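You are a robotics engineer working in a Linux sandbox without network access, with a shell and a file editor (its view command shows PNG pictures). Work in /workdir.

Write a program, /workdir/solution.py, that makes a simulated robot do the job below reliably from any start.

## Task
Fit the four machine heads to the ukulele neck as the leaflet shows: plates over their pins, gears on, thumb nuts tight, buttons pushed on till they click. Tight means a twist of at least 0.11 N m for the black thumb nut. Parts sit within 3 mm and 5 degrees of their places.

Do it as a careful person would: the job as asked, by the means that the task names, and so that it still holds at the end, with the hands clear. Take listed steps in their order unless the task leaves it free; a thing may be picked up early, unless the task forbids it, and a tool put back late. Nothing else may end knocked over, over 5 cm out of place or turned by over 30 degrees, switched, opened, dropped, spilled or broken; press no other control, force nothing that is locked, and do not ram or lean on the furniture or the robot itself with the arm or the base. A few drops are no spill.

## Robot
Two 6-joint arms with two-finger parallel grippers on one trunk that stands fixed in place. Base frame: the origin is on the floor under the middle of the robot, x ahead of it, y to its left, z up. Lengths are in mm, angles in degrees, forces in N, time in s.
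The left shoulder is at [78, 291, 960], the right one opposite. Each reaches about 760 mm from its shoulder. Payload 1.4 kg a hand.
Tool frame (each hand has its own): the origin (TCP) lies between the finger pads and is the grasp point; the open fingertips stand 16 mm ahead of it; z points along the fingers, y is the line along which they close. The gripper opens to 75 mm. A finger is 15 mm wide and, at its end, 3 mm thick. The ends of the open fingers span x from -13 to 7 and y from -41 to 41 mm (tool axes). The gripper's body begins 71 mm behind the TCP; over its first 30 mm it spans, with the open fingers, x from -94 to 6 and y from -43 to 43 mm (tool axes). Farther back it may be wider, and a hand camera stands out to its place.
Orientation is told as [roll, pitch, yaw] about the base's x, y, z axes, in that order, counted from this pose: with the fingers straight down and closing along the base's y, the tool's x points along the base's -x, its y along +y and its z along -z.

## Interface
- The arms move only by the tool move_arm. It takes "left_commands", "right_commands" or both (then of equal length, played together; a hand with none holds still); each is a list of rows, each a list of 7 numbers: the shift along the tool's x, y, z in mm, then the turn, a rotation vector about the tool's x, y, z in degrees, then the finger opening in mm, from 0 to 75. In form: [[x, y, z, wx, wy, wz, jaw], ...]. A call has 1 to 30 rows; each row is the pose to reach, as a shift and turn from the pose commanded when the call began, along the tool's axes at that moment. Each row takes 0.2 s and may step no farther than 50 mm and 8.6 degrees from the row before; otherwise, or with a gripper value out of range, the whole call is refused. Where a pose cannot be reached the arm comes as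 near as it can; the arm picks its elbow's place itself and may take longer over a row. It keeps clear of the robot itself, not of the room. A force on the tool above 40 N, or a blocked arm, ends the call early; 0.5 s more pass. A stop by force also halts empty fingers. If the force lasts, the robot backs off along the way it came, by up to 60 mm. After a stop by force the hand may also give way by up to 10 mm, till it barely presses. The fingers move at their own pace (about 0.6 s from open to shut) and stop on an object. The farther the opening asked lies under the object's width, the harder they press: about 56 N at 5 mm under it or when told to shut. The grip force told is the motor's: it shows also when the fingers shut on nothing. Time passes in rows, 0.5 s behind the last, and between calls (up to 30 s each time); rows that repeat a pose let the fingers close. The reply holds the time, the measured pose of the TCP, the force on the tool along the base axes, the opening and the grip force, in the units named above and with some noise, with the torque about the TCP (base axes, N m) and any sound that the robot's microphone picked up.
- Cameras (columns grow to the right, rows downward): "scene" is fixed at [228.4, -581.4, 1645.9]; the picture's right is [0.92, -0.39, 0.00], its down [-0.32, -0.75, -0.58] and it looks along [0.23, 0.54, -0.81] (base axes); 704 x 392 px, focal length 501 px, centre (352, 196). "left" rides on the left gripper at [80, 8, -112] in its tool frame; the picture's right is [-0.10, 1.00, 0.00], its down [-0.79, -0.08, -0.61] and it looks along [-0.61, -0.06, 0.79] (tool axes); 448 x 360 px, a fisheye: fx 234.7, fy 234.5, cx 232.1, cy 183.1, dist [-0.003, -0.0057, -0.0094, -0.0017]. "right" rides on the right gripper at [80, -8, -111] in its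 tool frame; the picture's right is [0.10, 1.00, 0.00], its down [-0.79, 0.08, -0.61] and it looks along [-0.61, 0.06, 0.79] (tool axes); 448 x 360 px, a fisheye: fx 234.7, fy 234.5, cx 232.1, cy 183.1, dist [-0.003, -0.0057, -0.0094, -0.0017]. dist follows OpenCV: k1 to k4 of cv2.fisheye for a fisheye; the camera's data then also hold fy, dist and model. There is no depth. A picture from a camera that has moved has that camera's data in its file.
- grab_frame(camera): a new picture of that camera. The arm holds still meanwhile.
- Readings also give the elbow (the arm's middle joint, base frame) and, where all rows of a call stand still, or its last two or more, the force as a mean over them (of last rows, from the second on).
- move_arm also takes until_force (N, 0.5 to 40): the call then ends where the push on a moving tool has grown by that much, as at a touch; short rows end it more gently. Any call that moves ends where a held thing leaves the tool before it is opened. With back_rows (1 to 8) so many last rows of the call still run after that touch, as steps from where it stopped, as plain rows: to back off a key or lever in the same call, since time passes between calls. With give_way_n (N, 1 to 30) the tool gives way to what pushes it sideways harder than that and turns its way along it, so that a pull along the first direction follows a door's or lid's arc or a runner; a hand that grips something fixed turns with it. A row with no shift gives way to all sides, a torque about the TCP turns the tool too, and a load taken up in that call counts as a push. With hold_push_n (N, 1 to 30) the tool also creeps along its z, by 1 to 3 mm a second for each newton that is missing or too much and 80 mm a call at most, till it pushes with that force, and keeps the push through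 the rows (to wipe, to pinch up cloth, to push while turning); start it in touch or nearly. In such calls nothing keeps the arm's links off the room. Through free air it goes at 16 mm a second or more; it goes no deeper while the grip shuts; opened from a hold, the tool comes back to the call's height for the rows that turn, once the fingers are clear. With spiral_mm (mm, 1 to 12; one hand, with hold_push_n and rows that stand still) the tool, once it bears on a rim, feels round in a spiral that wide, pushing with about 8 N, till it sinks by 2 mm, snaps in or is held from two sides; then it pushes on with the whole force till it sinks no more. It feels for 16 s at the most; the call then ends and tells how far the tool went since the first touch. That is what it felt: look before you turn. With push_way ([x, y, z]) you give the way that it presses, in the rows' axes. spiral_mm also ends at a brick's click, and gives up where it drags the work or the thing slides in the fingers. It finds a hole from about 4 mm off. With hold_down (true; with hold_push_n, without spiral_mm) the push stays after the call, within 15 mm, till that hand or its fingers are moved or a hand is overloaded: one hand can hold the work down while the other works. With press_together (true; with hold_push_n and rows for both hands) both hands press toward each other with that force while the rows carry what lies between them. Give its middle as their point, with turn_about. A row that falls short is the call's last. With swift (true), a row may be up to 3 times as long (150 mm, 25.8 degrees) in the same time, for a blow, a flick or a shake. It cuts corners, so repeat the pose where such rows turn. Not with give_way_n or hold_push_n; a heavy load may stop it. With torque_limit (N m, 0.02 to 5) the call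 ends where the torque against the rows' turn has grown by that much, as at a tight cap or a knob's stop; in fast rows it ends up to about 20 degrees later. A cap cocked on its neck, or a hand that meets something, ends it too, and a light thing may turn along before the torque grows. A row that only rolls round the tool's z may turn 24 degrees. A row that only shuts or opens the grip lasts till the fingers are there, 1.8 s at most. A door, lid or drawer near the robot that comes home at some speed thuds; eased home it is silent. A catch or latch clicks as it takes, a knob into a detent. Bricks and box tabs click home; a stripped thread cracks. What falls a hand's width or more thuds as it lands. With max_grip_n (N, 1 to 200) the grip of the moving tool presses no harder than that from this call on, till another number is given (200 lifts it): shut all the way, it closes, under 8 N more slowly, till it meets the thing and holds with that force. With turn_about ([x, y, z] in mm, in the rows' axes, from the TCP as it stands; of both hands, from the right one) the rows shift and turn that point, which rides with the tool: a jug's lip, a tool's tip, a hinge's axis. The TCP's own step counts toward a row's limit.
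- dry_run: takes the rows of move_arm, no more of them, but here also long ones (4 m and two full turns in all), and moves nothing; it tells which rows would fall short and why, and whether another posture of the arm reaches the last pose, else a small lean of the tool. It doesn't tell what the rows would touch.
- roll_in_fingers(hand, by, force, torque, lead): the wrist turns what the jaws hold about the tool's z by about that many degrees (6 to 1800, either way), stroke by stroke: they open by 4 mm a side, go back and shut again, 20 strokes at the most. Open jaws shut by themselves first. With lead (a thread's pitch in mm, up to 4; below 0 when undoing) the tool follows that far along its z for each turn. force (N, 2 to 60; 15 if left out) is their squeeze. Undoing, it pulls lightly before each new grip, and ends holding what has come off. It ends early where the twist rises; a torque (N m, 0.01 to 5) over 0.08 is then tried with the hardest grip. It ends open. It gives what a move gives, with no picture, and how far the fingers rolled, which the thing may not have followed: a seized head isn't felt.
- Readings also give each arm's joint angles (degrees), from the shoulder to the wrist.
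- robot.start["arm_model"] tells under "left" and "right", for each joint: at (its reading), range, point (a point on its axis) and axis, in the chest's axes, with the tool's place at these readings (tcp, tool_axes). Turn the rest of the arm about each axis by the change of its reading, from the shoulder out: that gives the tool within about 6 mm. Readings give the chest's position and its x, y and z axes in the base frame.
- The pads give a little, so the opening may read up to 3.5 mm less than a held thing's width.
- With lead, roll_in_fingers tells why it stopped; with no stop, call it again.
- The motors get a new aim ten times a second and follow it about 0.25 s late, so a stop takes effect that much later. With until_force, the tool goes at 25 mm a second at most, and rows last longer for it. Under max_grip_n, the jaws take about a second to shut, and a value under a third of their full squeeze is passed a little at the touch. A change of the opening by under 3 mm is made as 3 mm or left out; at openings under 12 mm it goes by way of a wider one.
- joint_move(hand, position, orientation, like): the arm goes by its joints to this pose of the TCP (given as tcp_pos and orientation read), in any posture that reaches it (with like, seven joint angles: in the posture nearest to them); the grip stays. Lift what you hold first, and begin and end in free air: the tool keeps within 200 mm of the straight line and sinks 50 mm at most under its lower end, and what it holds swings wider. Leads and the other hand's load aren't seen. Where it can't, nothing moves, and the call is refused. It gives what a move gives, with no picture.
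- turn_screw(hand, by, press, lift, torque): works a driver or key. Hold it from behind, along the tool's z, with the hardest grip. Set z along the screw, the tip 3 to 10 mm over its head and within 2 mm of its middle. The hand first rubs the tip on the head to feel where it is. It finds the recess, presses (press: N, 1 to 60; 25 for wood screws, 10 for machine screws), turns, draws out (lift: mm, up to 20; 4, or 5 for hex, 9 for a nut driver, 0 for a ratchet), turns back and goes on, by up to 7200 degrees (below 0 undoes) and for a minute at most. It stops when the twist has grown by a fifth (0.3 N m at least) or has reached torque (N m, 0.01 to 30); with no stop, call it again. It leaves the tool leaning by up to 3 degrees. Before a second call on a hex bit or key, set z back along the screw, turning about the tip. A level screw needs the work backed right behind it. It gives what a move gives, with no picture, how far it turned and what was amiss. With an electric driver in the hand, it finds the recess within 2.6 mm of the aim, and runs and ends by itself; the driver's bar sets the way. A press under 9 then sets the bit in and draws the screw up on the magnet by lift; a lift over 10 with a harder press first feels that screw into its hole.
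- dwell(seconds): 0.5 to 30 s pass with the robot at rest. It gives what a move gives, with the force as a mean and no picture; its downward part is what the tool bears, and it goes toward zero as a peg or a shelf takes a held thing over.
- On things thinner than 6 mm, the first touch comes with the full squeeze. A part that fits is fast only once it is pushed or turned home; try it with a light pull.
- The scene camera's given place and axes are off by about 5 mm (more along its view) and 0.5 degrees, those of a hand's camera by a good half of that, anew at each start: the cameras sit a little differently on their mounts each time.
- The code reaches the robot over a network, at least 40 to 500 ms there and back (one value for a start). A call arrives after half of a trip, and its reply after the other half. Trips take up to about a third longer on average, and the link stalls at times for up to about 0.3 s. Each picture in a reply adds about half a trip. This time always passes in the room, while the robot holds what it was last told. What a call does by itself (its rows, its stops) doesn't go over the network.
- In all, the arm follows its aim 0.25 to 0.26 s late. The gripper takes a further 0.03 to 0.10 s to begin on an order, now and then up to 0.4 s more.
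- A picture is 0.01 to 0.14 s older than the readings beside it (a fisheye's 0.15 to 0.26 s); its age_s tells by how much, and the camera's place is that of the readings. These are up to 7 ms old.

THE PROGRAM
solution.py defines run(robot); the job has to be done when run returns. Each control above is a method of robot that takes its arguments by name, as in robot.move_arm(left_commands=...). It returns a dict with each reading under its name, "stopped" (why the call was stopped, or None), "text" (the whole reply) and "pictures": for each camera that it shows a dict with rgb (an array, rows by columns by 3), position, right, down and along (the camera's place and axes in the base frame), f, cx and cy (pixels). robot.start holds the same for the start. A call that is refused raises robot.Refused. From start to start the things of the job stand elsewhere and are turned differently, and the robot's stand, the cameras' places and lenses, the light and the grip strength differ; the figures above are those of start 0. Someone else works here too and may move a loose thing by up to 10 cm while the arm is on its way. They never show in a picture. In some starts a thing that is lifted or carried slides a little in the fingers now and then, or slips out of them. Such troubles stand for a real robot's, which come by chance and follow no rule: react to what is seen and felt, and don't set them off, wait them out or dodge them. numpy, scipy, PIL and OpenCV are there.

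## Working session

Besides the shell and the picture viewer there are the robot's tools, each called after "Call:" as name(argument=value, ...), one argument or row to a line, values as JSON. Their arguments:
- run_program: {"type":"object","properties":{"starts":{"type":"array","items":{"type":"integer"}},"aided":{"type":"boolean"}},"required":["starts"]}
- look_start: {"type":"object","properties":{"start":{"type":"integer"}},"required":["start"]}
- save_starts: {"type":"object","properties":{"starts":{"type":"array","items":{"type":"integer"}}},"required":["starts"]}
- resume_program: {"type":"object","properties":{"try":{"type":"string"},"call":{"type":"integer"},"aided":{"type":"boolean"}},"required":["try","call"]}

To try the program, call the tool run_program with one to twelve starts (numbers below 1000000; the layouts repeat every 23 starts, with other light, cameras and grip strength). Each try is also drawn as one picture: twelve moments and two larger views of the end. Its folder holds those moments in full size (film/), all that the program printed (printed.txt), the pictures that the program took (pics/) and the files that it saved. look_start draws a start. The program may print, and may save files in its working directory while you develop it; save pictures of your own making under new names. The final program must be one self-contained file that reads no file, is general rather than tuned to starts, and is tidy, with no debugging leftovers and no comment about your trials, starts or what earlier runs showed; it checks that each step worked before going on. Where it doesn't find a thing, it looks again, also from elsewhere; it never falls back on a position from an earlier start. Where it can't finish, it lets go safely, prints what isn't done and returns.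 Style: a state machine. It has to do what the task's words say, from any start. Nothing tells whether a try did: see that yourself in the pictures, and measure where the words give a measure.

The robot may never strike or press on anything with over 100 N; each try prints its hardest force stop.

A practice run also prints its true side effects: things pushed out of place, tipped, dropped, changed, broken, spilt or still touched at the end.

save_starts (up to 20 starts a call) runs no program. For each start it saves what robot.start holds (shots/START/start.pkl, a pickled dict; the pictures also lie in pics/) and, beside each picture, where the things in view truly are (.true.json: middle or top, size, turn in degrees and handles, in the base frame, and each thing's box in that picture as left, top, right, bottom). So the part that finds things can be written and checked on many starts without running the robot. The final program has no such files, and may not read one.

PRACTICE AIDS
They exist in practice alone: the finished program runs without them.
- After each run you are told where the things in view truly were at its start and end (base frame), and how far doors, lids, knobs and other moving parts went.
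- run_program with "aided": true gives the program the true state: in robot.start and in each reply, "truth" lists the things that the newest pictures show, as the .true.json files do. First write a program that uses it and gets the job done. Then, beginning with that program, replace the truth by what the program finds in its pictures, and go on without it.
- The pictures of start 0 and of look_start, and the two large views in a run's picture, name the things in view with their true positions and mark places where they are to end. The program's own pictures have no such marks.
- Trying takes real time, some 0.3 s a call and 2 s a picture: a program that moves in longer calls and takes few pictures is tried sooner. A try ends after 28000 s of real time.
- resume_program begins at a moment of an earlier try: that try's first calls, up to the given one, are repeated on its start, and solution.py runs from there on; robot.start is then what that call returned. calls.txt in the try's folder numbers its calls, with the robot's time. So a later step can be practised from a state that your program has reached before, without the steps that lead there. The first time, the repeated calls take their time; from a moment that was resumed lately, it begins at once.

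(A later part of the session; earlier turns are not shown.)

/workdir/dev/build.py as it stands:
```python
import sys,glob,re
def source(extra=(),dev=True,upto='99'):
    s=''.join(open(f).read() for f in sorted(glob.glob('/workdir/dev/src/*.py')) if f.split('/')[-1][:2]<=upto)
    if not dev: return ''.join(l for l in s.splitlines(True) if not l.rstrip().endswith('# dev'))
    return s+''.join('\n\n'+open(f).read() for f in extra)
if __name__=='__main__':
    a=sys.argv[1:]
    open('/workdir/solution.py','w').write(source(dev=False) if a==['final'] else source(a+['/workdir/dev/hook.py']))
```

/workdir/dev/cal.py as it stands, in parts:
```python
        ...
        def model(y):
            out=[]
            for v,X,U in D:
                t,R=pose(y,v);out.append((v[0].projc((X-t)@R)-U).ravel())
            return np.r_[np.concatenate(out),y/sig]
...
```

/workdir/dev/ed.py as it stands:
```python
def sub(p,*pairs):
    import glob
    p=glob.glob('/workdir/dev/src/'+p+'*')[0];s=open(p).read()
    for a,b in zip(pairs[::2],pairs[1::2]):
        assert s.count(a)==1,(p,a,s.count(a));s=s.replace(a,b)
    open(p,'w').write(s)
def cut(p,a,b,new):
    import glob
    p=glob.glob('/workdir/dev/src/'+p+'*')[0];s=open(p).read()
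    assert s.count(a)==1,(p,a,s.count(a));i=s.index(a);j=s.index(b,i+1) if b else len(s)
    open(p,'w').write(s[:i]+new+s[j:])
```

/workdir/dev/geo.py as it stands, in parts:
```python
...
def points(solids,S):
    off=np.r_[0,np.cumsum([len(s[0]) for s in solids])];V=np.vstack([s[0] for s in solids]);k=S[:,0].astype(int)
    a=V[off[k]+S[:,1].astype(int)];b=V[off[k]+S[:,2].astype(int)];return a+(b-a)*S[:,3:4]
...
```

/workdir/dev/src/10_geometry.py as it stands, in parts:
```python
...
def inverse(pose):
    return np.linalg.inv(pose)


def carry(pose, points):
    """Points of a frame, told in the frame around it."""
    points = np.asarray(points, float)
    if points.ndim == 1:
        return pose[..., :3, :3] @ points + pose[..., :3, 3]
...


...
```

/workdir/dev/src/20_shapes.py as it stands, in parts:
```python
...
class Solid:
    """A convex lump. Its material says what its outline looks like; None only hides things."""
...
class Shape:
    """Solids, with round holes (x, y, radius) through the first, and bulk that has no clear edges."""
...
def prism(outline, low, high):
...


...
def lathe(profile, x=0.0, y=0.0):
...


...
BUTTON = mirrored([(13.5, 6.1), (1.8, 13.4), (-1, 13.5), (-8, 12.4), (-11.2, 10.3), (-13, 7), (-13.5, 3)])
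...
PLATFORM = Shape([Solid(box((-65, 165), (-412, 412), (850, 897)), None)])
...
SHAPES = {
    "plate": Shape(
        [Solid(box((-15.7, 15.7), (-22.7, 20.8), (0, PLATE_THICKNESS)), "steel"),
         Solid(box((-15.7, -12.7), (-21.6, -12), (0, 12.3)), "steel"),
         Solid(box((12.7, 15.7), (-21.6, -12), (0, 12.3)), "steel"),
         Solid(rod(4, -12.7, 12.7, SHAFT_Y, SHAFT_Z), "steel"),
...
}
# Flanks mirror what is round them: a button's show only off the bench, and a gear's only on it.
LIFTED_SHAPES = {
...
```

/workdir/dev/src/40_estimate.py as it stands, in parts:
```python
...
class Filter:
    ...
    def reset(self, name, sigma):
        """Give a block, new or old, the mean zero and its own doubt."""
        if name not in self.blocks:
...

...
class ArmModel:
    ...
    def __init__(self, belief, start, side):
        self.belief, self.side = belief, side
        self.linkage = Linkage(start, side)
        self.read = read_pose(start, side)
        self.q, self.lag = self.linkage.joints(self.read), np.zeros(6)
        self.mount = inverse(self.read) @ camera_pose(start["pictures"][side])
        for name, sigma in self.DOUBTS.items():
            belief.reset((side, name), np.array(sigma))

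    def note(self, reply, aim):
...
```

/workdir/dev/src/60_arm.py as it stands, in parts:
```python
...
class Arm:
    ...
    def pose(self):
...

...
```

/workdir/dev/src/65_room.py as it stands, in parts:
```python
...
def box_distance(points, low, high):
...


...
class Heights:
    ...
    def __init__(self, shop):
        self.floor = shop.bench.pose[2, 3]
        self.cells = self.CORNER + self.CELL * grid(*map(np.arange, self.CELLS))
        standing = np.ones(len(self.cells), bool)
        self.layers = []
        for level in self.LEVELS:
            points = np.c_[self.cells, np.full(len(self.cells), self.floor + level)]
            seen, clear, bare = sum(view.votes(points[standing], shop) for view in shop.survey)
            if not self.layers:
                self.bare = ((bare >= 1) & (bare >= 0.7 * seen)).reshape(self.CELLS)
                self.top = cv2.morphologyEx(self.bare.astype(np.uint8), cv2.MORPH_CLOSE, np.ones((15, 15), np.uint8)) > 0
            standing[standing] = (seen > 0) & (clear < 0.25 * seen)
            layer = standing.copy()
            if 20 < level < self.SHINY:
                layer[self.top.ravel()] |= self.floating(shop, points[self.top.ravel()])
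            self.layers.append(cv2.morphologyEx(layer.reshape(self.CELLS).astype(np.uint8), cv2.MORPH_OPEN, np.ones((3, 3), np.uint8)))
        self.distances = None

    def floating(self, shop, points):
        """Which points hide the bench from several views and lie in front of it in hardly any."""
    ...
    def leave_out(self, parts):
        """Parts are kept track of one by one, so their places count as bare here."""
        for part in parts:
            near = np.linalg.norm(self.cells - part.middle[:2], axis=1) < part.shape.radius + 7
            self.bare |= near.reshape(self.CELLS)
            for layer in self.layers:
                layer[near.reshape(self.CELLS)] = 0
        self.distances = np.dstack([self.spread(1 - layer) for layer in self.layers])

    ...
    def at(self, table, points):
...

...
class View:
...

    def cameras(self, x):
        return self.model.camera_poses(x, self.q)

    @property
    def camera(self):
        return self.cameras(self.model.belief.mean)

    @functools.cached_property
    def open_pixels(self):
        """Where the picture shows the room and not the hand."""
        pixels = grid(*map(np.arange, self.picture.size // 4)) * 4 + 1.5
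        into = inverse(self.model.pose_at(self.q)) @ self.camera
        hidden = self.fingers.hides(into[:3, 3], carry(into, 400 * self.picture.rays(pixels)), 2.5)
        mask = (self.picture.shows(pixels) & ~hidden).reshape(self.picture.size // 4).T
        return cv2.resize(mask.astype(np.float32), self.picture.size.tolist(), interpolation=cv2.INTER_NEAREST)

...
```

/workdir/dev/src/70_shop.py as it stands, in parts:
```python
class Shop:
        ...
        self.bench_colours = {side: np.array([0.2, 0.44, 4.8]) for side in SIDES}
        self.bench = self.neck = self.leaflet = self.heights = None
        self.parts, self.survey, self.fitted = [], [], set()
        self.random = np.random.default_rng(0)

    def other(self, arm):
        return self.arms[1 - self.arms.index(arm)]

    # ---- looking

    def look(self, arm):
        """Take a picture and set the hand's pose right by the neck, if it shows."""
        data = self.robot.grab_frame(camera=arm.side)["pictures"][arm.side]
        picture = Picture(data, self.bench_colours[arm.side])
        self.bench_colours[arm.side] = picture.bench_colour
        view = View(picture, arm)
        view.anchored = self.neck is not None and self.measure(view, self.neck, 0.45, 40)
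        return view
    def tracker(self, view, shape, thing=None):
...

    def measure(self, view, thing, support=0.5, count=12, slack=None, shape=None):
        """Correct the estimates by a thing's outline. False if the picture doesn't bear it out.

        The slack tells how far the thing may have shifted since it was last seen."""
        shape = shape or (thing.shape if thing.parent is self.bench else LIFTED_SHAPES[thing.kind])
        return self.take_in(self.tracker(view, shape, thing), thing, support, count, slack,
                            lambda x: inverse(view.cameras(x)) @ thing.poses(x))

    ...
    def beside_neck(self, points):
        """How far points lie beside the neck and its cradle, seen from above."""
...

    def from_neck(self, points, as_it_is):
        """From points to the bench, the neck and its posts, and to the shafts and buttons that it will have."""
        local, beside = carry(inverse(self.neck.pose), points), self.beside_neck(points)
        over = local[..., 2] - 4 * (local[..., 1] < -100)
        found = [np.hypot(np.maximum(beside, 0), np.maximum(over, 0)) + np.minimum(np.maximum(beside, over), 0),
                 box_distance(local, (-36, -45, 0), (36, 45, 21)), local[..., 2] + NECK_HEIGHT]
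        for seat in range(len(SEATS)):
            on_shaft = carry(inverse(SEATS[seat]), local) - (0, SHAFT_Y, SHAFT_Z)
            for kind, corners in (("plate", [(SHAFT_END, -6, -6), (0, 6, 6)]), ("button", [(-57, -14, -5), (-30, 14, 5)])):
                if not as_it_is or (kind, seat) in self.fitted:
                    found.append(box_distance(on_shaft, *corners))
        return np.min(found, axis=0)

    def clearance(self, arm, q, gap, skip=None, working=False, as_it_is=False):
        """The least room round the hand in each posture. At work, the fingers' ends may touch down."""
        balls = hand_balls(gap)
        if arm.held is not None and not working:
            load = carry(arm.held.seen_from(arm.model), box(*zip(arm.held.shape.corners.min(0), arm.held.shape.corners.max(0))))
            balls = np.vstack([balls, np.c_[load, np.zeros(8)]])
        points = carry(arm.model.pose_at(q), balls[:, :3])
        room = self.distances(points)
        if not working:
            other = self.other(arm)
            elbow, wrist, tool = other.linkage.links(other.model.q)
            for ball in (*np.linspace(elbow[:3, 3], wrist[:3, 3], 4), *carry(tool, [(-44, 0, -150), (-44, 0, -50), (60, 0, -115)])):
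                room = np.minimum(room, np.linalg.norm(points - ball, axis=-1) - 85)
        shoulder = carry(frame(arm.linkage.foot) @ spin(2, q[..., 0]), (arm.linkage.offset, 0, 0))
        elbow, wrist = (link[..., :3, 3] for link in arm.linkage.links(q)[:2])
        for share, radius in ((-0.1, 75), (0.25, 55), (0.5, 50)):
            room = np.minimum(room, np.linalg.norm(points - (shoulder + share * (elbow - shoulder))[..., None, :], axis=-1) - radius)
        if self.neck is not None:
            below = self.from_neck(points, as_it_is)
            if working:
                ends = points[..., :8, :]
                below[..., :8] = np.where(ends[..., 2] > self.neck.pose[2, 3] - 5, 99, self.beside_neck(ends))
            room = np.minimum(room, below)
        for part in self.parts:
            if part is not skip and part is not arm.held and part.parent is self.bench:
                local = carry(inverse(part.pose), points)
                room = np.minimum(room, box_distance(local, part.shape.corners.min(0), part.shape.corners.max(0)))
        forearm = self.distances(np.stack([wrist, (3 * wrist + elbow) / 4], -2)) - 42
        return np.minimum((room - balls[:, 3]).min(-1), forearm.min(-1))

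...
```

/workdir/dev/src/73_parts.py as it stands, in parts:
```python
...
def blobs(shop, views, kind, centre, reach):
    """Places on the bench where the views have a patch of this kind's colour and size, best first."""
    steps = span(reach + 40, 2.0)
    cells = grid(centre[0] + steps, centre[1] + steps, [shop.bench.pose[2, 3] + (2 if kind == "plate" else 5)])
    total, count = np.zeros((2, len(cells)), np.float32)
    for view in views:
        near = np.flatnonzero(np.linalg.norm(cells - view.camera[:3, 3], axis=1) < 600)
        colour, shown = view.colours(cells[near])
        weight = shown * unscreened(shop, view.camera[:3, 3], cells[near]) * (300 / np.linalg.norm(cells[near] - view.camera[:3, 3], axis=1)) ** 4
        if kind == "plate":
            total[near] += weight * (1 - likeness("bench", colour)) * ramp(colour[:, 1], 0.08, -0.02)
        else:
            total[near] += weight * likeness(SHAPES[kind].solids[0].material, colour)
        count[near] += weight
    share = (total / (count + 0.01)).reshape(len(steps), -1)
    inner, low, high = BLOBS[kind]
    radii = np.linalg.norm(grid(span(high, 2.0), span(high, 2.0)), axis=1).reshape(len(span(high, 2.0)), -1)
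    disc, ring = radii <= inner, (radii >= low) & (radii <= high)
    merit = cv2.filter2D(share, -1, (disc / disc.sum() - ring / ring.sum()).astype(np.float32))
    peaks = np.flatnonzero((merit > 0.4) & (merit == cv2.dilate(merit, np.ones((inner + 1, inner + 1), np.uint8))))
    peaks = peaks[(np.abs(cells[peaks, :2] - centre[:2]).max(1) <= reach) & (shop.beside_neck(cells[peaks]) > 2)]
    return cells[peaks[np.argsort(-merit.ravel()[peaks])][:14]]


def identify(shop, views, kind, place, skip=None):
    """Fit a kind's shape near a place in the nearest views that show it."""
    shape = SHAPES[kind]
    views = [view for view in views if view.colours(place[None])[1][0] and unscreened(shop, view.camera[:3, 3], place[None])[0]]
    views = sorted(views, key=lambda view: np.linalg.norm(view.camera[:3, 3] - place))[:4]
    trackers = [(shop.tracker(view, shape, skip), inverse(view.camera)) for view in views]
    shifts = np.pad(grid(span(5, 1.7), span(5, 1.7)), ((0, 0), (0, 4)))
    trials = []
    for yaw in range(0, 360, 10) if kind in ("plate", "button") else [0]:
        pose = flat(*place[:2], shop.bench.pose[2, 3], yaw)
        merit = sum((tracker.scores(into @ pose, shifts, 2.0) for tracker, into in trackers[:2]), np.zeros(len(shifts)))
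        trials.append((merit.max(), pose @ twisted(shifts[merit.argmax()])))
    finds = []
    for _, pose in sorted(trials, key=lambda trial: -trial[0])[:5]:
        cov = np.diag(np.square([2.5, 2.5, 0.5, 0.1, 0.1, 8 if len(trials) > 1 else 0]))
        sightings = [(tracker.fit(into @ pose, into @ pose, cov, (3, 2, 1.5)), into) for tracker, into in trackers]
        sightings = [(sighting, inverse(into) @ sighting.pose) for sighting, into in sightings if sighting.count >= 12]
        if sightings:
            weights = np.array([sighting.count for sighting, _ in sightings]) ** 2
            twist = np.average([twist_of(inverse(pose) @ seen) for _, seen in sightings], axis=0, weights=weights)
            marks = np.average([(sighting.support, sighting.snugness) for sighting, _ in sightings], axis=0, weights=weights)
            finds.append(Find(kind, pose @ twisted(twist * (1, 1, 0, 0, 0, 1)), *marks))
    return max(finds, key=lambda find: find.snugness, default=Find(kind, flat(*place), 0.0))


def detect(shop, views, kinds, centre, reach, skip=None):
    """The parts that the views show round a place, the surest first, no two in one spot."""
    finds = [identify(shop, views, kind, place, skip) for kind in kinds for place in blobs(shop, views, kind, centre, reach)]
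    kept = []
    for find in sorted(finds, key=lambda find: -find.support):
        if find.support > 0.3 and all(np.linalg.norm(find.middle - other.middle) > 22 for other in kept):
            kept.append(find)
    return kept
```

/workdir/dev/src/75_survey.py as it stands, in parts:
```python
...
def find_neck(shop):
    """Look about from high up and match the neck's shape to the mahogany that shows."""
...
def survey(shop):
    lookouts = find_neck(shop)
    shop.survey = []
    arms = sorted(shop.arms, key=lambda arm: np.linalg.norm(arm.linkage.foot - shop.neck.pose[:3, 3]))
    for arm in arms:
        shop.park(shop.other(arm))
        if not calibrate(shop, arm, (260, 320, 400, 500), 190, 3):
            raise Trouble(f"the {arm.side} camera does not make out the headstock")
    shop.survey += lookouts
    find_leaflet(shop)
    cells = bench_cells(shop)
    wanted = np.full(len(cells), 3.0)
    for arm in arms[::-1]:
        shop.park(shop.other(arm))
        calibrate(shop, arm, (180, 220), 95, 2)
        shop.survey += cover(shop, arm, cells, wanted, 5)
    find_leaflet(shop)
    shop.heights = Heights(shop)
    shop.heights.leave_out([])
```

```bash
cd /workdir && cat dev/lib.py dev/t2.py dev/x_exp.py dev/x_bed.py; cat out/t2.txt | head -80
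```

```text
import os;os.environ.setdefault("OMP_NUM_THREADS","1");os.environ.setdefault("OPENBLAS_NUM_THREADS","1")
import sys,json,pickle,time,os,glob
sys.path.insert(0,'/workdir/dev')
from build import source
from mont import mont
_own=os.environ.get('SOL')
if _own: exec(compile(open(glob.glob(f'/workdir/runs/{_own}*')[0]+'/solution.py').read().split('import pickle as _pickle')[0],'own.py','exec'))
else: exec(compile(source(),'solution.py','exec'))
np.set_printoptions(suppress=True,precision=2,linewidth=190)
def note(*a,**k): pass
def trace(*a,**k): pass
def overlay(rgb,uv,size=380,cols=None,half=None):
    m=(uv.min(0)+uv.max(0))/2;h=half or np.clip(np.ptp(uv,axis=0).max()/2+8,20,230);z=size/2/h
    M=np.array([[-z,0,size/2+z*m[0]],[0,-z,size/2+z*m[1]]]);im=cv2.warpAffine(np.ascontiguousarray(rgb[...,::-1]),M,(size,size),flags=cv2.INTER_CUBIC)
    for i,p in enumerate(uv@M[:,:2].T+M[:,2]):
        if cols is not False: cv2.circle(im,tuple((p*16).astype(int)),18,(0,255,0) if cols is None else cols[i],-1,cv2.LINE_AA,4)
    return im
def show(tr,pose,size=380,half=None,dots=True):
    P,N,M=tr.outline(pose)
    rgb=(255*(tr.picture.light/255)**(1/2.2)).round().astype(np.uint8)
    if len(P)<2: return cv2.resize(rgb[::-1,::-1,::-1],(size,size))
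    uv,n=tr.pixels(pose,P,N);d,w=tr.picture.edges(uv,n,M,1.5)
    return overlay(rgb,uv,size,dots and [(0,255,0) if a>.3 and abs(b)<1.2 else (255,0,255) for a,b in zip(w,d)],half)
def sheet(ims,cols=5,path='/workdir/out/m.png'):
    ims=list(ims)
    while len(ims)%cols and len(ims)>cols: ims.append(0*ims[0])
    cv2.imwrite(path,np.vstack([np.hstack(ims[i:i+cols]) for i in range(0,len(ims),cols)]))
def label(im,text):
    for k,t in enumerate(text.split('\n')): cv2.putText(im,t,(3,14+15*k),0,.45,(255,255,0),1,cv2.LINE_AA)
    return im
def cases(pattern='*',**want):
    return [c for f in sorted(glob.glob(f'/workdir/out/cases/{pattern}.pkl')) for c in pickle.load(open(f,'rb')) if all(c[k]==v for k,v in want.items())]
def case_tracker(c,shape):
    pic=Picture(dict(c['data'],rgb=cv2.imread(c['file'])[...,::-1].copy()),c['colour'])
    table=dict(SHAPES,NECK=NECK,LEAFLET=LEAFLET,PLATFORM=PLATFORM,fingers=finger_shape(round(c['gap'],1)))
    return Tracker(pic,shape,[(table[n],p) for n,p in c['screens']])
def plot(series,size=(250,230),title='',lim=None):
    "series: list of (x,y) arrays"
    im=np.full((size[1],size[0],3),40,np.uint8);X=np.concatenate([np.ravel(s[0]) for s in series]);Y=np.concatenate([np.ravel(s[1]) for s in series])
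    lo,hi=(np.array([X.min(),Y.min()]),np.array([X.max(),Y.max()])) if lim is None else map(np.array,lim)
    f=lambda x,y:np.c_[10+(x-lo[0])/(hi[0]-lo[0]+1e-9)*(size[0]-20),size[1]-10-(y-lo[1])/(hi[1]-lo[1]+1e-9)*(size[1]-45)].astype(np.int32)
    cv2.polylines(im,[f(np.array([lo[0],hi[0]]),np.zeros(2)),f(np.zeros(2),np.array([lo[1],hi[1]]))],False,(90,90,90))
    for (x,y),c in zip(series,itertools.cycle([(0,255,0),(0,160,255),(255,200,0),(255,0,255),(255,255,255),(0,0,255)])):
        p=f(np.asarray(x),np.asarray(y));cv2.polylines(im,[p],False,c,1,cv2.LINE_AA)
        for a in p: cv2.circle(im,tuple(map(int,a)),2,c,-1)
    cv2.rectangle(im,(0,0),size,(0,0,0),2)
    return label(im,f'{title}\nx {lo[0]:.1f}..{hi[0]:.1f} y {lo[1]:.2f}..{hi[1]:.2f}')
def load_shop(layout):
    "a shop as surveyed, without views"
    s=pickle.load(open(f'/workdir/out/shops/{layout}.pkl','rb'))
    class R: start=s['start']
    shop=Shop(R())
    for k,v in s['arms'].items(): shop.belief.mean[shop.belief.blocks[k]]=v
    shop.bench=Thing(shop.belief,'bench',None,None,s['bench'],np.zeros(6))
    shop.neck=Thing(shop.belief,'neck',NECK,shop.bench,inverse(s['bench'])@s['neck'],np.zeros(6))
    shop.leaflet=Thing(shop.belief,'leaflet',LEAFLET,shop.bench,inverse(s['bench'])@s['leaflet'],np.zeros(6))
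    for kind,pose,trust in s['parts']:
        p=Thing(shop.belief,kind,SHAPES[kind],shop.bench,inverse(s['bench'])@pose,np.zeros(6));p.trust=trust;shop.parts.append(p)
    shop.heights=Heights.__new__(Heights);shop.heights.__dict__.update(s['heights'])
    return shop
NAMES={'machine head':'plate','brass gear':'gear','black thumb nut':'nut','tuning button':'button'}
def truths(layout):
    out={}
    for f in glob.glob(f'/workdir/shots/{layout}/pics/*.true.json'):
        d=json.load(open(f));d=d if isinstance(d,list) else next(v for v in d.values() if isinstance(v,list))
        for t in d: out[t['name'],tuple(t['centre'])]=t
    return list(out.values())
def load_views(layout,when='late'):
    s=pickle.load(open(f'/workdir/out/shops/v{layout}.pkl','rb'));w=s[when]
    class R: start=s['start']
    shop=Shop(R())
    for k,v in w['arms'].items(): shop.belief.mean[shop.belief.blocks[k]]=v
    shop.bench=Thing(shop.belief,'bench',None,None,w['bench'],np.zeros(6))
    shop.neck=Thing(shop.belief,'neck',NECK,shop.bench,inverse(w['bench'])@w['neck'],np.zeros(6))
    for c in s['views'][:w['count']]:
        arm=shop.arms[SIDES.index(c['side'])];v=View(Picture(dict(c['data'],rgb=cv2.imread(c['file'])[...,::-1].copy()),c['colour']),arm)
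        v.q=c['q'];v.fingers=finger_shape(round(c['gap'],1));v.n=c['n'];shop.survey.append(v)
    return shop
from lib import *
import sys
def real_parts(shop,L):
    out=[]
    for k in KINDS:
        c=sorted([p for p in shop.parts if p.kind==k],key=lambda p:-p.trust)
        out+=[p for p in c if p.trust>.45][:4]
    return out
def taking(shop,p): return grasp_costs(shop,p.kind,p.pose[None],HEADINGS if KINDS[p.kind].is_round else np.array([0.,180]),p).min()
for L in map(int,sys.argv[1:]):
    shop=load_shop(L);shop.parts=real_parts(shop,L);t=time.time()
    print('LAYOUT',L,'neck',shop.neck.pose[:3,3].round(),round(yaw_of(shop.neck.pose)))
    line=[]
    for p in shop.parts:
        if shop.beside_neck(p.middle)<45 and taking(shop,p)>14:
            s=plan_slide(shop,p) if len(free_shifts(shop,p)) else None
            line.append(f'{p.kind} {p.middle[:2].round().astype(int)} '+(f'{s.cost:.0f}' if s else 'NOSHIFT'))
            if s and s.arm: lay(shop,p,frame(s.shift)@p.pose,0)
    print('   clear',*line)
    for kind in KINDS:
        line=[]
        for seat in range(4):
            home=shop.neck.pose@SEATS[seat]@frame(KINDS[kind].home)
            loose=[p for p in shop.parts if p.kind==kind and p.parent is shop.bench]
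            if not loose: continue
            part=min(loose,key=lambda p:min(plan_move(shop,p,home,False).cost,40)+min(taking(shop,p),30))
            text=f"{part.middle[:2].round().astype(int)}"
            for k in range(5):
                pl=plan_move(shop,part,home)
                if pl.cost>32:
                    s=plan_slide(shop,part) if len(free_shifts(shop,part)) else None
                    if s and s.arm: text+=f' slide({pl.cost:.0f})';lay(shop,part,frame(s.shift)@part.pose,0);continue
                if not np.isfinite(pl.cost): text+=' FAIL';break
                text+=f" {pl.grasp.arm.side[0]}{pl.grasp.tilt:.0f}{'' if pl.direct else 'via'}:{pl.cost:.0f}"
                if pl.direct: break
                lay(shop,part,pl.goal,0)
            else: text+=' LOOP'
            line.append(text)
            part.put(shop.neck,SEATS[seat]@frame(KINDS[kind].home),np.zeros(6));shop.fitted.add((kind,seat))
        print('  ',kind,' | '.join(line),flush=True)
def taking(shop,p): return grasp_costs(shop,p.kind,p.pose[None],HEADINGS if KINDS[p.kind].is_round else np.array([0.,180]),p).min()
def truth(shop,arm,name):
    r=shop.robot.grab_frame(camera=arm.side);t=r.get('truth') or []
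    t=t if isinstance(t,list) else next(v for v in t.values() if isinstance(v,list))
    return [(a['centre'],a['yaw'],a['tilt']) for a in t if name in a['name']]
def run(robot):
    job=Job(robot);job.survey();shop=job.shop
    shop.parts=[p for k in KINDS for p in sorted([p for p in shop.parts if p.kind==k and p.trust>.6],key=lambda p:-p.trust)[:4]]
    lf=shop.leaflet.seen_from(shop.neck)
    if lf[0,3]<65:
        place=carry(shop.leaflet.pose@spin(1,30),(0,0,100));way=shop.leaflet.pose[:3,0]
        arm=min(shop.arms,key=lambda a:np.linalg.norm(a.linkage.foot-place));shop.park(shop.other(arm))
        hand=hand_pose(place,bearing(way),38)
        shop.travel(arm,frame(-20*way+[0,0,15])@hand,0);shop.look(arm)
        for d in range(-10,46,5):
            arm.glide(frame(d*way)@hand)
            note('LEAF',d,(carry(arm.pose,TIP)-place)@way,carry(arm.pose,TIP)[2]-place[2],arm.force,arm.reply.get('heard'))
            if np.linalg.norm(arm.force)>12: break
        arm.glide(frame(-20*way+[0,0,15])@hand,step=8);shop.park(arm)
        note('LEAF truth',truth(shop,arm,'leaflet'))
    for part in shop.parts:
        if taking(shop,part)>14 and len(free_shifts(shop,part)):
            s=plan_slide(shop,part);note('SLIDE',part.kind,part.middle,s.cost,s.shift)
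            if s.arm is None: continue
            try:
                arm=s.arm;shop.park(shop.other(arm));shop.travel(arm,raised(s.hand,22),0)
                note('confirm',confirm(shop,shop.look(arm),part))
                slide(shop,part,s)
                note('after',shop.measure(shop.look(arm),part,slack=slack_of(part,3*ON_BENCH)),part.middle,taking(shop,part))
            except Trouble as t: note('TROUBLE',t)
    for arm in shop.arms: shop.park(arm)
def truth(shop,arm,name):
    r=shop.robot.grab_frame(camera=arm.side);t=r.get('truth') or []
    t=t if isinstance(t,list) else next(v for v in t.values() if isinstance(v,list))
    return [(a['centre'],a['yaw'],a['tilt']) for a in t if name in a['name'] and a['centre'][2]>775]
class Bed(Job):
    def put_on(self):
        shop,arm,home=self.shop,self.arm,self.goal;kind=KINDS[self.part.kind];rnd=shop.random
        thread(shop,arm,home)
        if self.part.kind=='nut': return self.release
        shoulder=SHOULDER-kind.home[2]
        note('HEADING',self.part.kind,yaw_of(inverse(shop.neck.pose@SEATS[self.step.seat])@hand_for(arm,shop.neck.pose@home)@spin(1,180)),self.plan.grasp.tilt)
        variants=[(6,2,2.5),(0,2,2.5),(4,1.5,1.8),(8,2,2)]
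        for trial in range(12 if self.part.kind=='gear' else 4):
            v=variants[trial%4];a=rnd.uniform(0,7);aside=np.array([np.cos(a),np.sin(a)])*(1 if self.part.kind=='gear' else 2)
            h=lower(shop,arm,home,shoulder-3.5,0,aside);hs=[h]
            for attempt in range(3):
                if h<shoulder-2: break
                h=work_down(shop,arm,home,shoulder-1,attempt+trial,*v);hs.append(h)
            if trial%4==0 and h<shoulder-2: hs.append(-100+lower(shop,arm,home,0,3))
            note('TRIAL',self.part.kind,v,np.array(hs))
            lower(shop,arm,home,shoulder+3)
            if trial%4==3: check_hold(shop,arm)
        sink(shop,arm,home)
        return self.release
    def push_on(self):
        shop,arm=self.shop,self.arm
        p=ButtonPusher(shop,arm,self.steps['plate',self.step.seat].part)
        variants=[(10,1.2,1.5,2.0),(0,1.0,0,0),(10,.8,.9,1.5),(6,1.2,1.2,1.2)]
        for trial in range(20):
            if trial%4==0: p.sight()
            v=variants[trial%4];ok=p.offer(trial//4,*v)
            note('TRIAL button',v,trial//4,ok,p.off)
            p.withdraw()
        p.enter();p.push();self.goal=p.home
        return self.release
    def after_trouble(self,state):
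        self.n=getattr(self,'n',0)+1
        return self.report if self.n>4 else Job.after_trouble(self,state)
def run(robot):
    job=Bed(robot);seat=int(abs(robot.start['left_tcp_pos'][0])*10)%4
    job.steps={k:v for k,v in job.steps.items() if k[1]==seat};note('SEAT',seat)
    job.run()
0 47
1 49
2 76
3 84
4 40
5 46
6 43
7 41
8 44
9 43
10 43
11 44
12 42
13 42
15 43
16 42
17 44
18 40
19 45
20 45
21 44
22 42
LAYOUT 0 neck [540.  17. 785.] 1
   clear plate [454  -1] 11 button [465  74] 9
   plate [412 -91] l20:7 | [ 390 -167] r20:7 | [ 458 -233] r10via:17 l20:7 | [387 -19] r15via:19 l30:9
   gear [422 146] l15:5 | [312  37] r20:6 | [667 248] l30:9
   nut [600 203] l20:6 | [564 142] l20:8 | [507 121] l40:11 | [711 434] FAIL
   button [470 194] l10:5 | [371  42] r10:5 | [365 121] l10via:18 l35:9 | [458 103] l25via:23 r45:12
LAYOUT 1 neck [562. -38. 783.] 1
   clear button [504  12] 13 button [488 -52] 15
   plate [ 438 -198] r25:8 | [ 429 -133] r15:6 | [ 457 -278] r10via:19 l35:10 | [ 373 -278] r0via:19 r30:9
   gear [383 175] l25:7 | [443   7] r20:6 | [585  95] l35:9 | [575 230] l45:12
   nut [489  92] l25:7 | [355 -74] r20:6 | [490 139] l35:9 | [440 -70] r25:8
   button [ 369 -141] r15:6 | [376  75] r10:5 | [454  61] l10via:22 l45:12 | [ 488 -152] r45:11
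LAYOUT 2 neck [ 438. -109.  791.] -3
   clear gear [499 -34] 12 nut [ 509 -139] 11
   plate [ 294 -339] r5:5 | [ 283 -424] r0:6 | [ 262 -252] r-10via:16 r10:5 | [ 351 -186] r25via:18 r10:5
   gear [243  98] r10:5 | [398   2] r10:5 | [406  78] r10:5 | [486  14] r15:6
   nut [324  46] r10:5 | [ 509 -189] r5:6 | [596  71] l30:8 | [ 349 -123] r-25:12
   button [339 101] r10:5 | [344 -75] l45:16 | [302 -53] slide(inf) l10via:14 r15:6 | [ 243 -137] slide(inf) r0via:14 r10:5
LAYOUT 3 neck [485.   4. 792.] -1
   clear
   plate [ 363 -145] r15:6 | [ 370 -228] r10:5 | [ 406 -312] r35via:19 l15:6 | [394 -46] l-20via:21 r20:7
   gear [384 207] l10:5 | [551 205] l15:6 | [391 127] l15:6 | [617 235] l25:7
   nut [501 188] l10:5 | [322 212] l15:6 | [376  36] l20:8 | [ 440 -138] l45:15
   button [268 -70] l10:5 | [277 101] r-5:10 | [292 160] slide(inf) slide(inf) slide(inf) slide(inf) slide(inf) LOOP | [267  15] slide(inf) slide(inf) slide(inf) slide(inf) slide(inf) LOOP
LAYOUT 4 neck [445.   9. 785.] 0
   clear
   plate [328 -76] l10:6 | [ 287 -219] r0:6 | [ 376 -154] r25via:17 l10:5 | [ 377 -305] r45via:21 l10:6
   gear [472 193] l10:5 | [329  90] r10:5 | [514 117] l10:5 | [349  -1] r-20:10
   nut [233 154] l10:5 | [578 227] l15:5 | [671 285] l45:10 | [203 246] l-30:30
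   button [277  76] l10:5 | [379 129] l10:5 | [ 246 -109] r-20via:19 l15:6 | [226  76] r-25via:23 r25:7
LAYOUT 5 neck [540. -41. 782.] 0
   clear nut [609 -59] 20
   plate [ 406 -199] r20:7 | [ 356 -350] r10:6 | [ 397 -131] r15via:18 l30:9 | [ 464 -277] r35via:22 r25:8
   gear [435  83] r20:7 | [316 -79] r15:5 | [ 341 -221] r30:8 | [534 184] l40:10
   nut [462 132] l20:7 | [ 609 -189] r20:7 | [600 138] l30:8 | [551 244] slide(inf) l40:10
   button [334   8] r10:5 | [402 -55] r15:6 | [404 130] l10via:20 l45:11 | [437  16] l30via:23 r40:10
LAYOUT 6 neck [440. -87. 793.] 0
   clear
   plate [ 325 -176] r10:5 | [ 312 -255] r10:5 | [ 330 -431] r15via:14 r10:5 | [ 352 -322] r10via:14 r10:5
   gear [439  40] r10:5 | [359 -57] r5:6 | [570 107] l20:7 | [222 -92] r-10:8
   nut [383 103] l10:5 | [372   0] r5:5 | [220  -5] r-15:9 | [211  88] r-30:12
   button [307   6] r5:5 | [272  59] r-10:9 | [ 325 -107] l-5via:19 r20:6 | [ 234 -143] r-25via:23 r10:5
LAYOUT 7 neck [498.   7. 784.] 0
   clear plate [409 -18] 10 button [437  49] 11
   plate [361  -5] l20:7 | [ 341 -212] r5:6 | [ 423 -207] r40via:20 l15:6 | [ 424 -119] r40via:22 l25:8
   gear [418 139] l10:5 | [ 296 -144] r10:5 | [354 222] l15:6 | [503 210] l25:7
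   nut [296 -75] l10:5 | [285 130] r10:5 | [416 194] l15:6 | [392  40] l30:9
   button [364  95] l10:5 | [353 165] l10:5 | [303 -29] slide(inf) slide(inf) slide(inf) slide(inf) slide(inf) LOOP | [412  92] slide(inf) slide(inf) slide(inf) slide(inf) slide(inf) LOOP
LAYOUT 8 neck [441. -49. 783.] -1
   clear plate [ 365 -428] 12 gear [373 -59] 9
   plate [ 321 -198] r10:5 | [ 304 -393] r5:5 | [ 301 -285] r5via:14 l10:5 | [ 296 -130] r5via:15 r10:5
   gear [319  82] l10:5 | [376  63] r10:5 | [303 -59] r10:5 | [ 386 -207] r40:10
   nut [331 141] l10:5 | [329  34] r10:5 | [222  31] r-10:9 | [649 144] l35:9
   button [267  75] r-10:9 | [269 137] l-10via:17 r10:5 | [ 359 -119] slide(inf) slide(inf) slide(inf) slide(inf) slide(inf) LOOP | [256 -70] slide(inf) r10via:20 r25:11
LAYOUT 9 neck [537. -57. 784.] -2
   clear plate [467 -51] 13
   plate [ 429 -162] r15:6 | [ 345 -263] r10:5 | [ 432 -400] r15via:19 r30:9 | [397 -51] l15via:17 r20:7
   gear [321 179] r20:6 | [519  55] l35:10 | [571  52] l45:13 | [747 177] slide(inf) l40:11
```

```bash
cd /workdir && cp -r dev/src bak/src_028pre && cat > /tmp/e1.py <<'EOF'
import sys;sys.path.insert(0,'/workdir/dev')
from ed import *
cut('20','# Flanks mirror what is round them','@functools.cache','''# Flanks mirror what is round them. Close up, a gear is told by its top, and a lifted button by its silhouette.
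LYING_SHAPES = {"gear": Shape([Solid(lathe([(12, 7.9), (12, 8)]), "face")], [(0, 0, 4.2)])}
LIFTED_SHAPES = {**LYING_SHAPES, "button": Shape([Solid(prism(BUTTON, 0, 8.9), "gloss")])}
TALL_CAP = Shape([Solid(lathe([(9.1, 0), (9.1, 17)]), "black")])


''')
sub('70','shape = shape or (thing.shape if thing.parent is self.bench else LIFTED_SHAPES[thing.kind])',
 'shape = shape or (LYING_SHAPES if thing.parent is self.bench else LIFTED_SHAPES).get(thing.kind, thing.shape)',
 'def from_neck(self, points, as_it_is):\n        """From points to the bench, the neck and its posts, and to the shafts and buttons that it will have."""',
 'def from_neck(self, points, finished=False):\n        """From points to the bench, the neck and its posts, and to the shafts and buttons that it has or will have."""',
 'if not as_it_is or (kind, seat) in self.fitted:','if finished or (kind, seat) in self.fitted:',
 'working=False, as_it_is=False):','working=False, finished=False):',
 'self.from_neck(points, as_it_is)','self.from_neck(points, finished)',
 '''    # ---- looking
''','''    def nearest_first(self, place):
        return sorted(self.arms, key=lambda arm: np.linalg.norm(arm.linkage.foot - place))

    def loose(self, kinds, trust=0.4):
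        return [part for part in self.parts if part.kind in kinds and part.parent is self.bench and part.trust > trust]

    def part_at(self, place):
        return next((part for part in self.parts if np.linalg.norm(part.middle - place) < 20), None)

    # ---- looking
''')
sub('65','''            layer = standing.copy()
''','''            layer = standing & beyond_platform
''','''        standing = np.ones(len(self.cells), bool)
''','''        standing = np.ones(len(self.cells), bool)
        beyond_platform = box_distance(self.cells, PLATFORM.corners.min(0)[:2], PLATFORM.corners.max(0)[:2]) > 45
''','''                layer[self.top.ravel()] |= self.floating(shop, points[self.top.ravel()])
''','''                over = self.top.ravel() & beyond_platform
                layer[over] |= self.floating(shop, points[over])
''','''            for layer in self.layers:
                layer[near.reshape(self.CELLS)] = 0
''','''            for layer in self.layers[:4]:
                layer[near.reshape(self.CELLS)] = 0
''')
sub('75','arms = sorted(shop.arms, key=lambda arm: np.linalg.norm(arm.linkage.foot - shop.neck.pose[:3, 3]))','arms = shop.nearest_first(shop.neck.pose[:3, 3])',
'''    lookouts = find_neck(shop)
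''','''    shop.neck = shop.leaflet = None
    for arm in shop.arms:
        arm.model.forget()
    lookouts = find_neck(shop)
''')
sub('40','''        for name, sigma in self.DOUBTS.items():
            belief.reset((side, name), np.array(sigma))
''','''        self.forget()

    def forget(self):
        for name, sigma in self.DOUBTS.items():
            self.belief.reset((self.side, name), np.array(sigma))
''')
sub('73','def identify(shop, views, kind, place, skip=None):\n    """Fit a kind\'s shape near a place in the nearest views that show it."""\n    shape = SHAPES[kind]\n',
 'def identify(shop, views, kind, place, shape=None):\n    """Fit a kind\'s shape with its origin near a place, in the nearest views that show it."""\n    shape, known = shape or SHAPES[kind], shop.part_at(place)\n',
 'shop.tracker(view, shape, skip)','shop.tracker(view, shape, known)')
cut('73','def detect(',None,'''def appraise(shop, views, kind, place):
    """Like identify, but what a taller cap fits better is no thumb nut."""
    find = identify(shop, views, kind, place)
    if kind == "nut" and identify(shop, views, kind, place, TALL_CAP).snugness > find.snugness:
        find.support *= 0.5
    return find


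def detect(shop, views, kinds, centre, reach):
    """The parts that the views show round a place, the surest first, no two in one spot."""
    finds = [appraise(shop, views, kind, place) for kind in kinds for place in blobs(shop, views, kind, centre, reach)]
    kept = []
    for find in sorted(finds, key=lambda find: -find.support):
        if find.support > 0.3 and all(np.linalg.norm(find.middle - other.middle) > 22 for other in kept):
            kept.append(find)
    return kept
''')
sub('73','''    peaks = peaks[(np.abs(cells[peaks, :2] - centre[:2]).max(1) <= reach) & (shop.beside_neck(cells[peaks]) > 2)]
''','''    places = cells[peaks]
    behind_leaflet = box_distance(carry(inverse(shop.leaflet.pose), places)[:, :2], (0, -210), (999, 210)) < 0
    peaks = peaks[(np.abs(places[:, :2] - centre[:2]).max(1) <= reach) & (shop.beside_neck(places) > 2) & ~behind_leaflet
                  & shop.heights.at(shop.heights.top, places)]
''')
EOF
python3 /tmp/e1.py && cat dev/refresh.py dev/t1.py | head -80; ls out/shops | head -60 | tr '\n' ' '
```

```text
from lib import *
import sys
for L in map(int,sys.argv[1:]):
    t=time.time();shop=load_views(L);find_leaflet(shop);shop.heights=Heights(shop);shop.heights.leave_out([])
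    take_stock(shop,shop.survey,KINDS,shop.neck.pose[:3,3],480)
    state=dict(start=shop.robot.start,mean=shop.belief.mean,
        arms={(a.side,n):shop.belief.mean[shop.belief.blocks[a.side,n]] for a in shop.arms for n in ArmModel.DOUBTS},
        bench=shop.bench.pose,neck=shop.neck.pose,leaflet=shop.leaflet.pose,parts=[(p.kind,p.pose,p.trust) for p in shop.parts],
        heights={k:v for k,v in shop.heights.__dict__.items()})
    pickle.dump(state,open(f'/workdir/out/shops/{L}.pkl','wb'));print(L,round(time.time()-t),flush=True)
from lib import *
for L in range(23):
    shop=load_shop(L);T=[t for t in truths(L)]
    tp=[t for t in T if t['name'] in NAMES]
    # rigid fit
    A,B=[],[]
    for t in tp:
        c=[p for p in shop.parts if p.kind==NAMES[t['name']] and p.trust>.5]
        if c:
            p=min(c,key=lambda p:np.linalg.norm(p.middle[:2]-t['centre'][:2]))
            if np.linalg.norm(p.middle[:2]-t['centre'][:2])<35: A.append(t['centre'][:2]);B.append(p.middle[:2])
    M=np.linalg.lstsq(np.c_[A,np.ones(len(A))],np.array(B),rcond=None)[0]
    used=set();miss=[];tr={k:[] for k in KINDS}
    for t in tp:
        x=np.r_[t['centre'][:2],1]@M;c=[p for p in shop.parts if np.linalg.norm(p.middle[:2]-x)<10]
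        if c and c[0].kind==NAMES[t['name']]:
            used.add(c[0]);tr[c[0].kind].append(c[0].trust)
            if c[0].kind in('plate','button') and abs(wrap(yaw_of(c[0].pose)-t['yaw']-90))>12: miss.append(('yaw',c[0].kind,round(wrap(yaw_of(c[0].pose)-t['yaw']-90))))
        else: miss.append((t['name'],t['centre'][:2],[p.kind for p in c]))
    extra=[]
    for p in shop.parts:
        if p not in used and p.trust>.55:
            near=[t['name'] for t in T if np.linalg.norm(np.r_[t['centre'][:2],1]@M-p.middle[:2])<15]
            extra.append((p.kind,round(float(p.trust),2),p.middle[:2].round().astype(int).tolist(),*near))
    print(L,len(tp),'neck',shop.neck.pose[:3,3].round(),round(yaw_of(shop.neck.pose)),'min',{k:round(float(min(v)),2) for k,v in tr.items()},'MISS',miss,'EXTRA',extra)
0.pkl 1.pkl 10.pkl 11.pkl 12.pkl 13.pkl 14.pkl 15.pkl 16.pkl 17.pkl 18.pkl 19.pkl 2.pkl 20.pkl 21.pkl 22.pkl 3.pkl 4.pkl 5.pkl 6.pkl 7.pkl 8.pkl 9.pkl v0.pkl v1.pkl v10.pkl v11.pkl v12.pkl v13.pkl v14.pkl v15.pkl v16.pkl v17.pkl v18.pkl v19.pkl v2.pkl v20.pkl v21.pkl v22.pkl v3.pkl v4.pkl v5.pkl v6.pkl v7.pkl v8.pkl v9.pkl 
```

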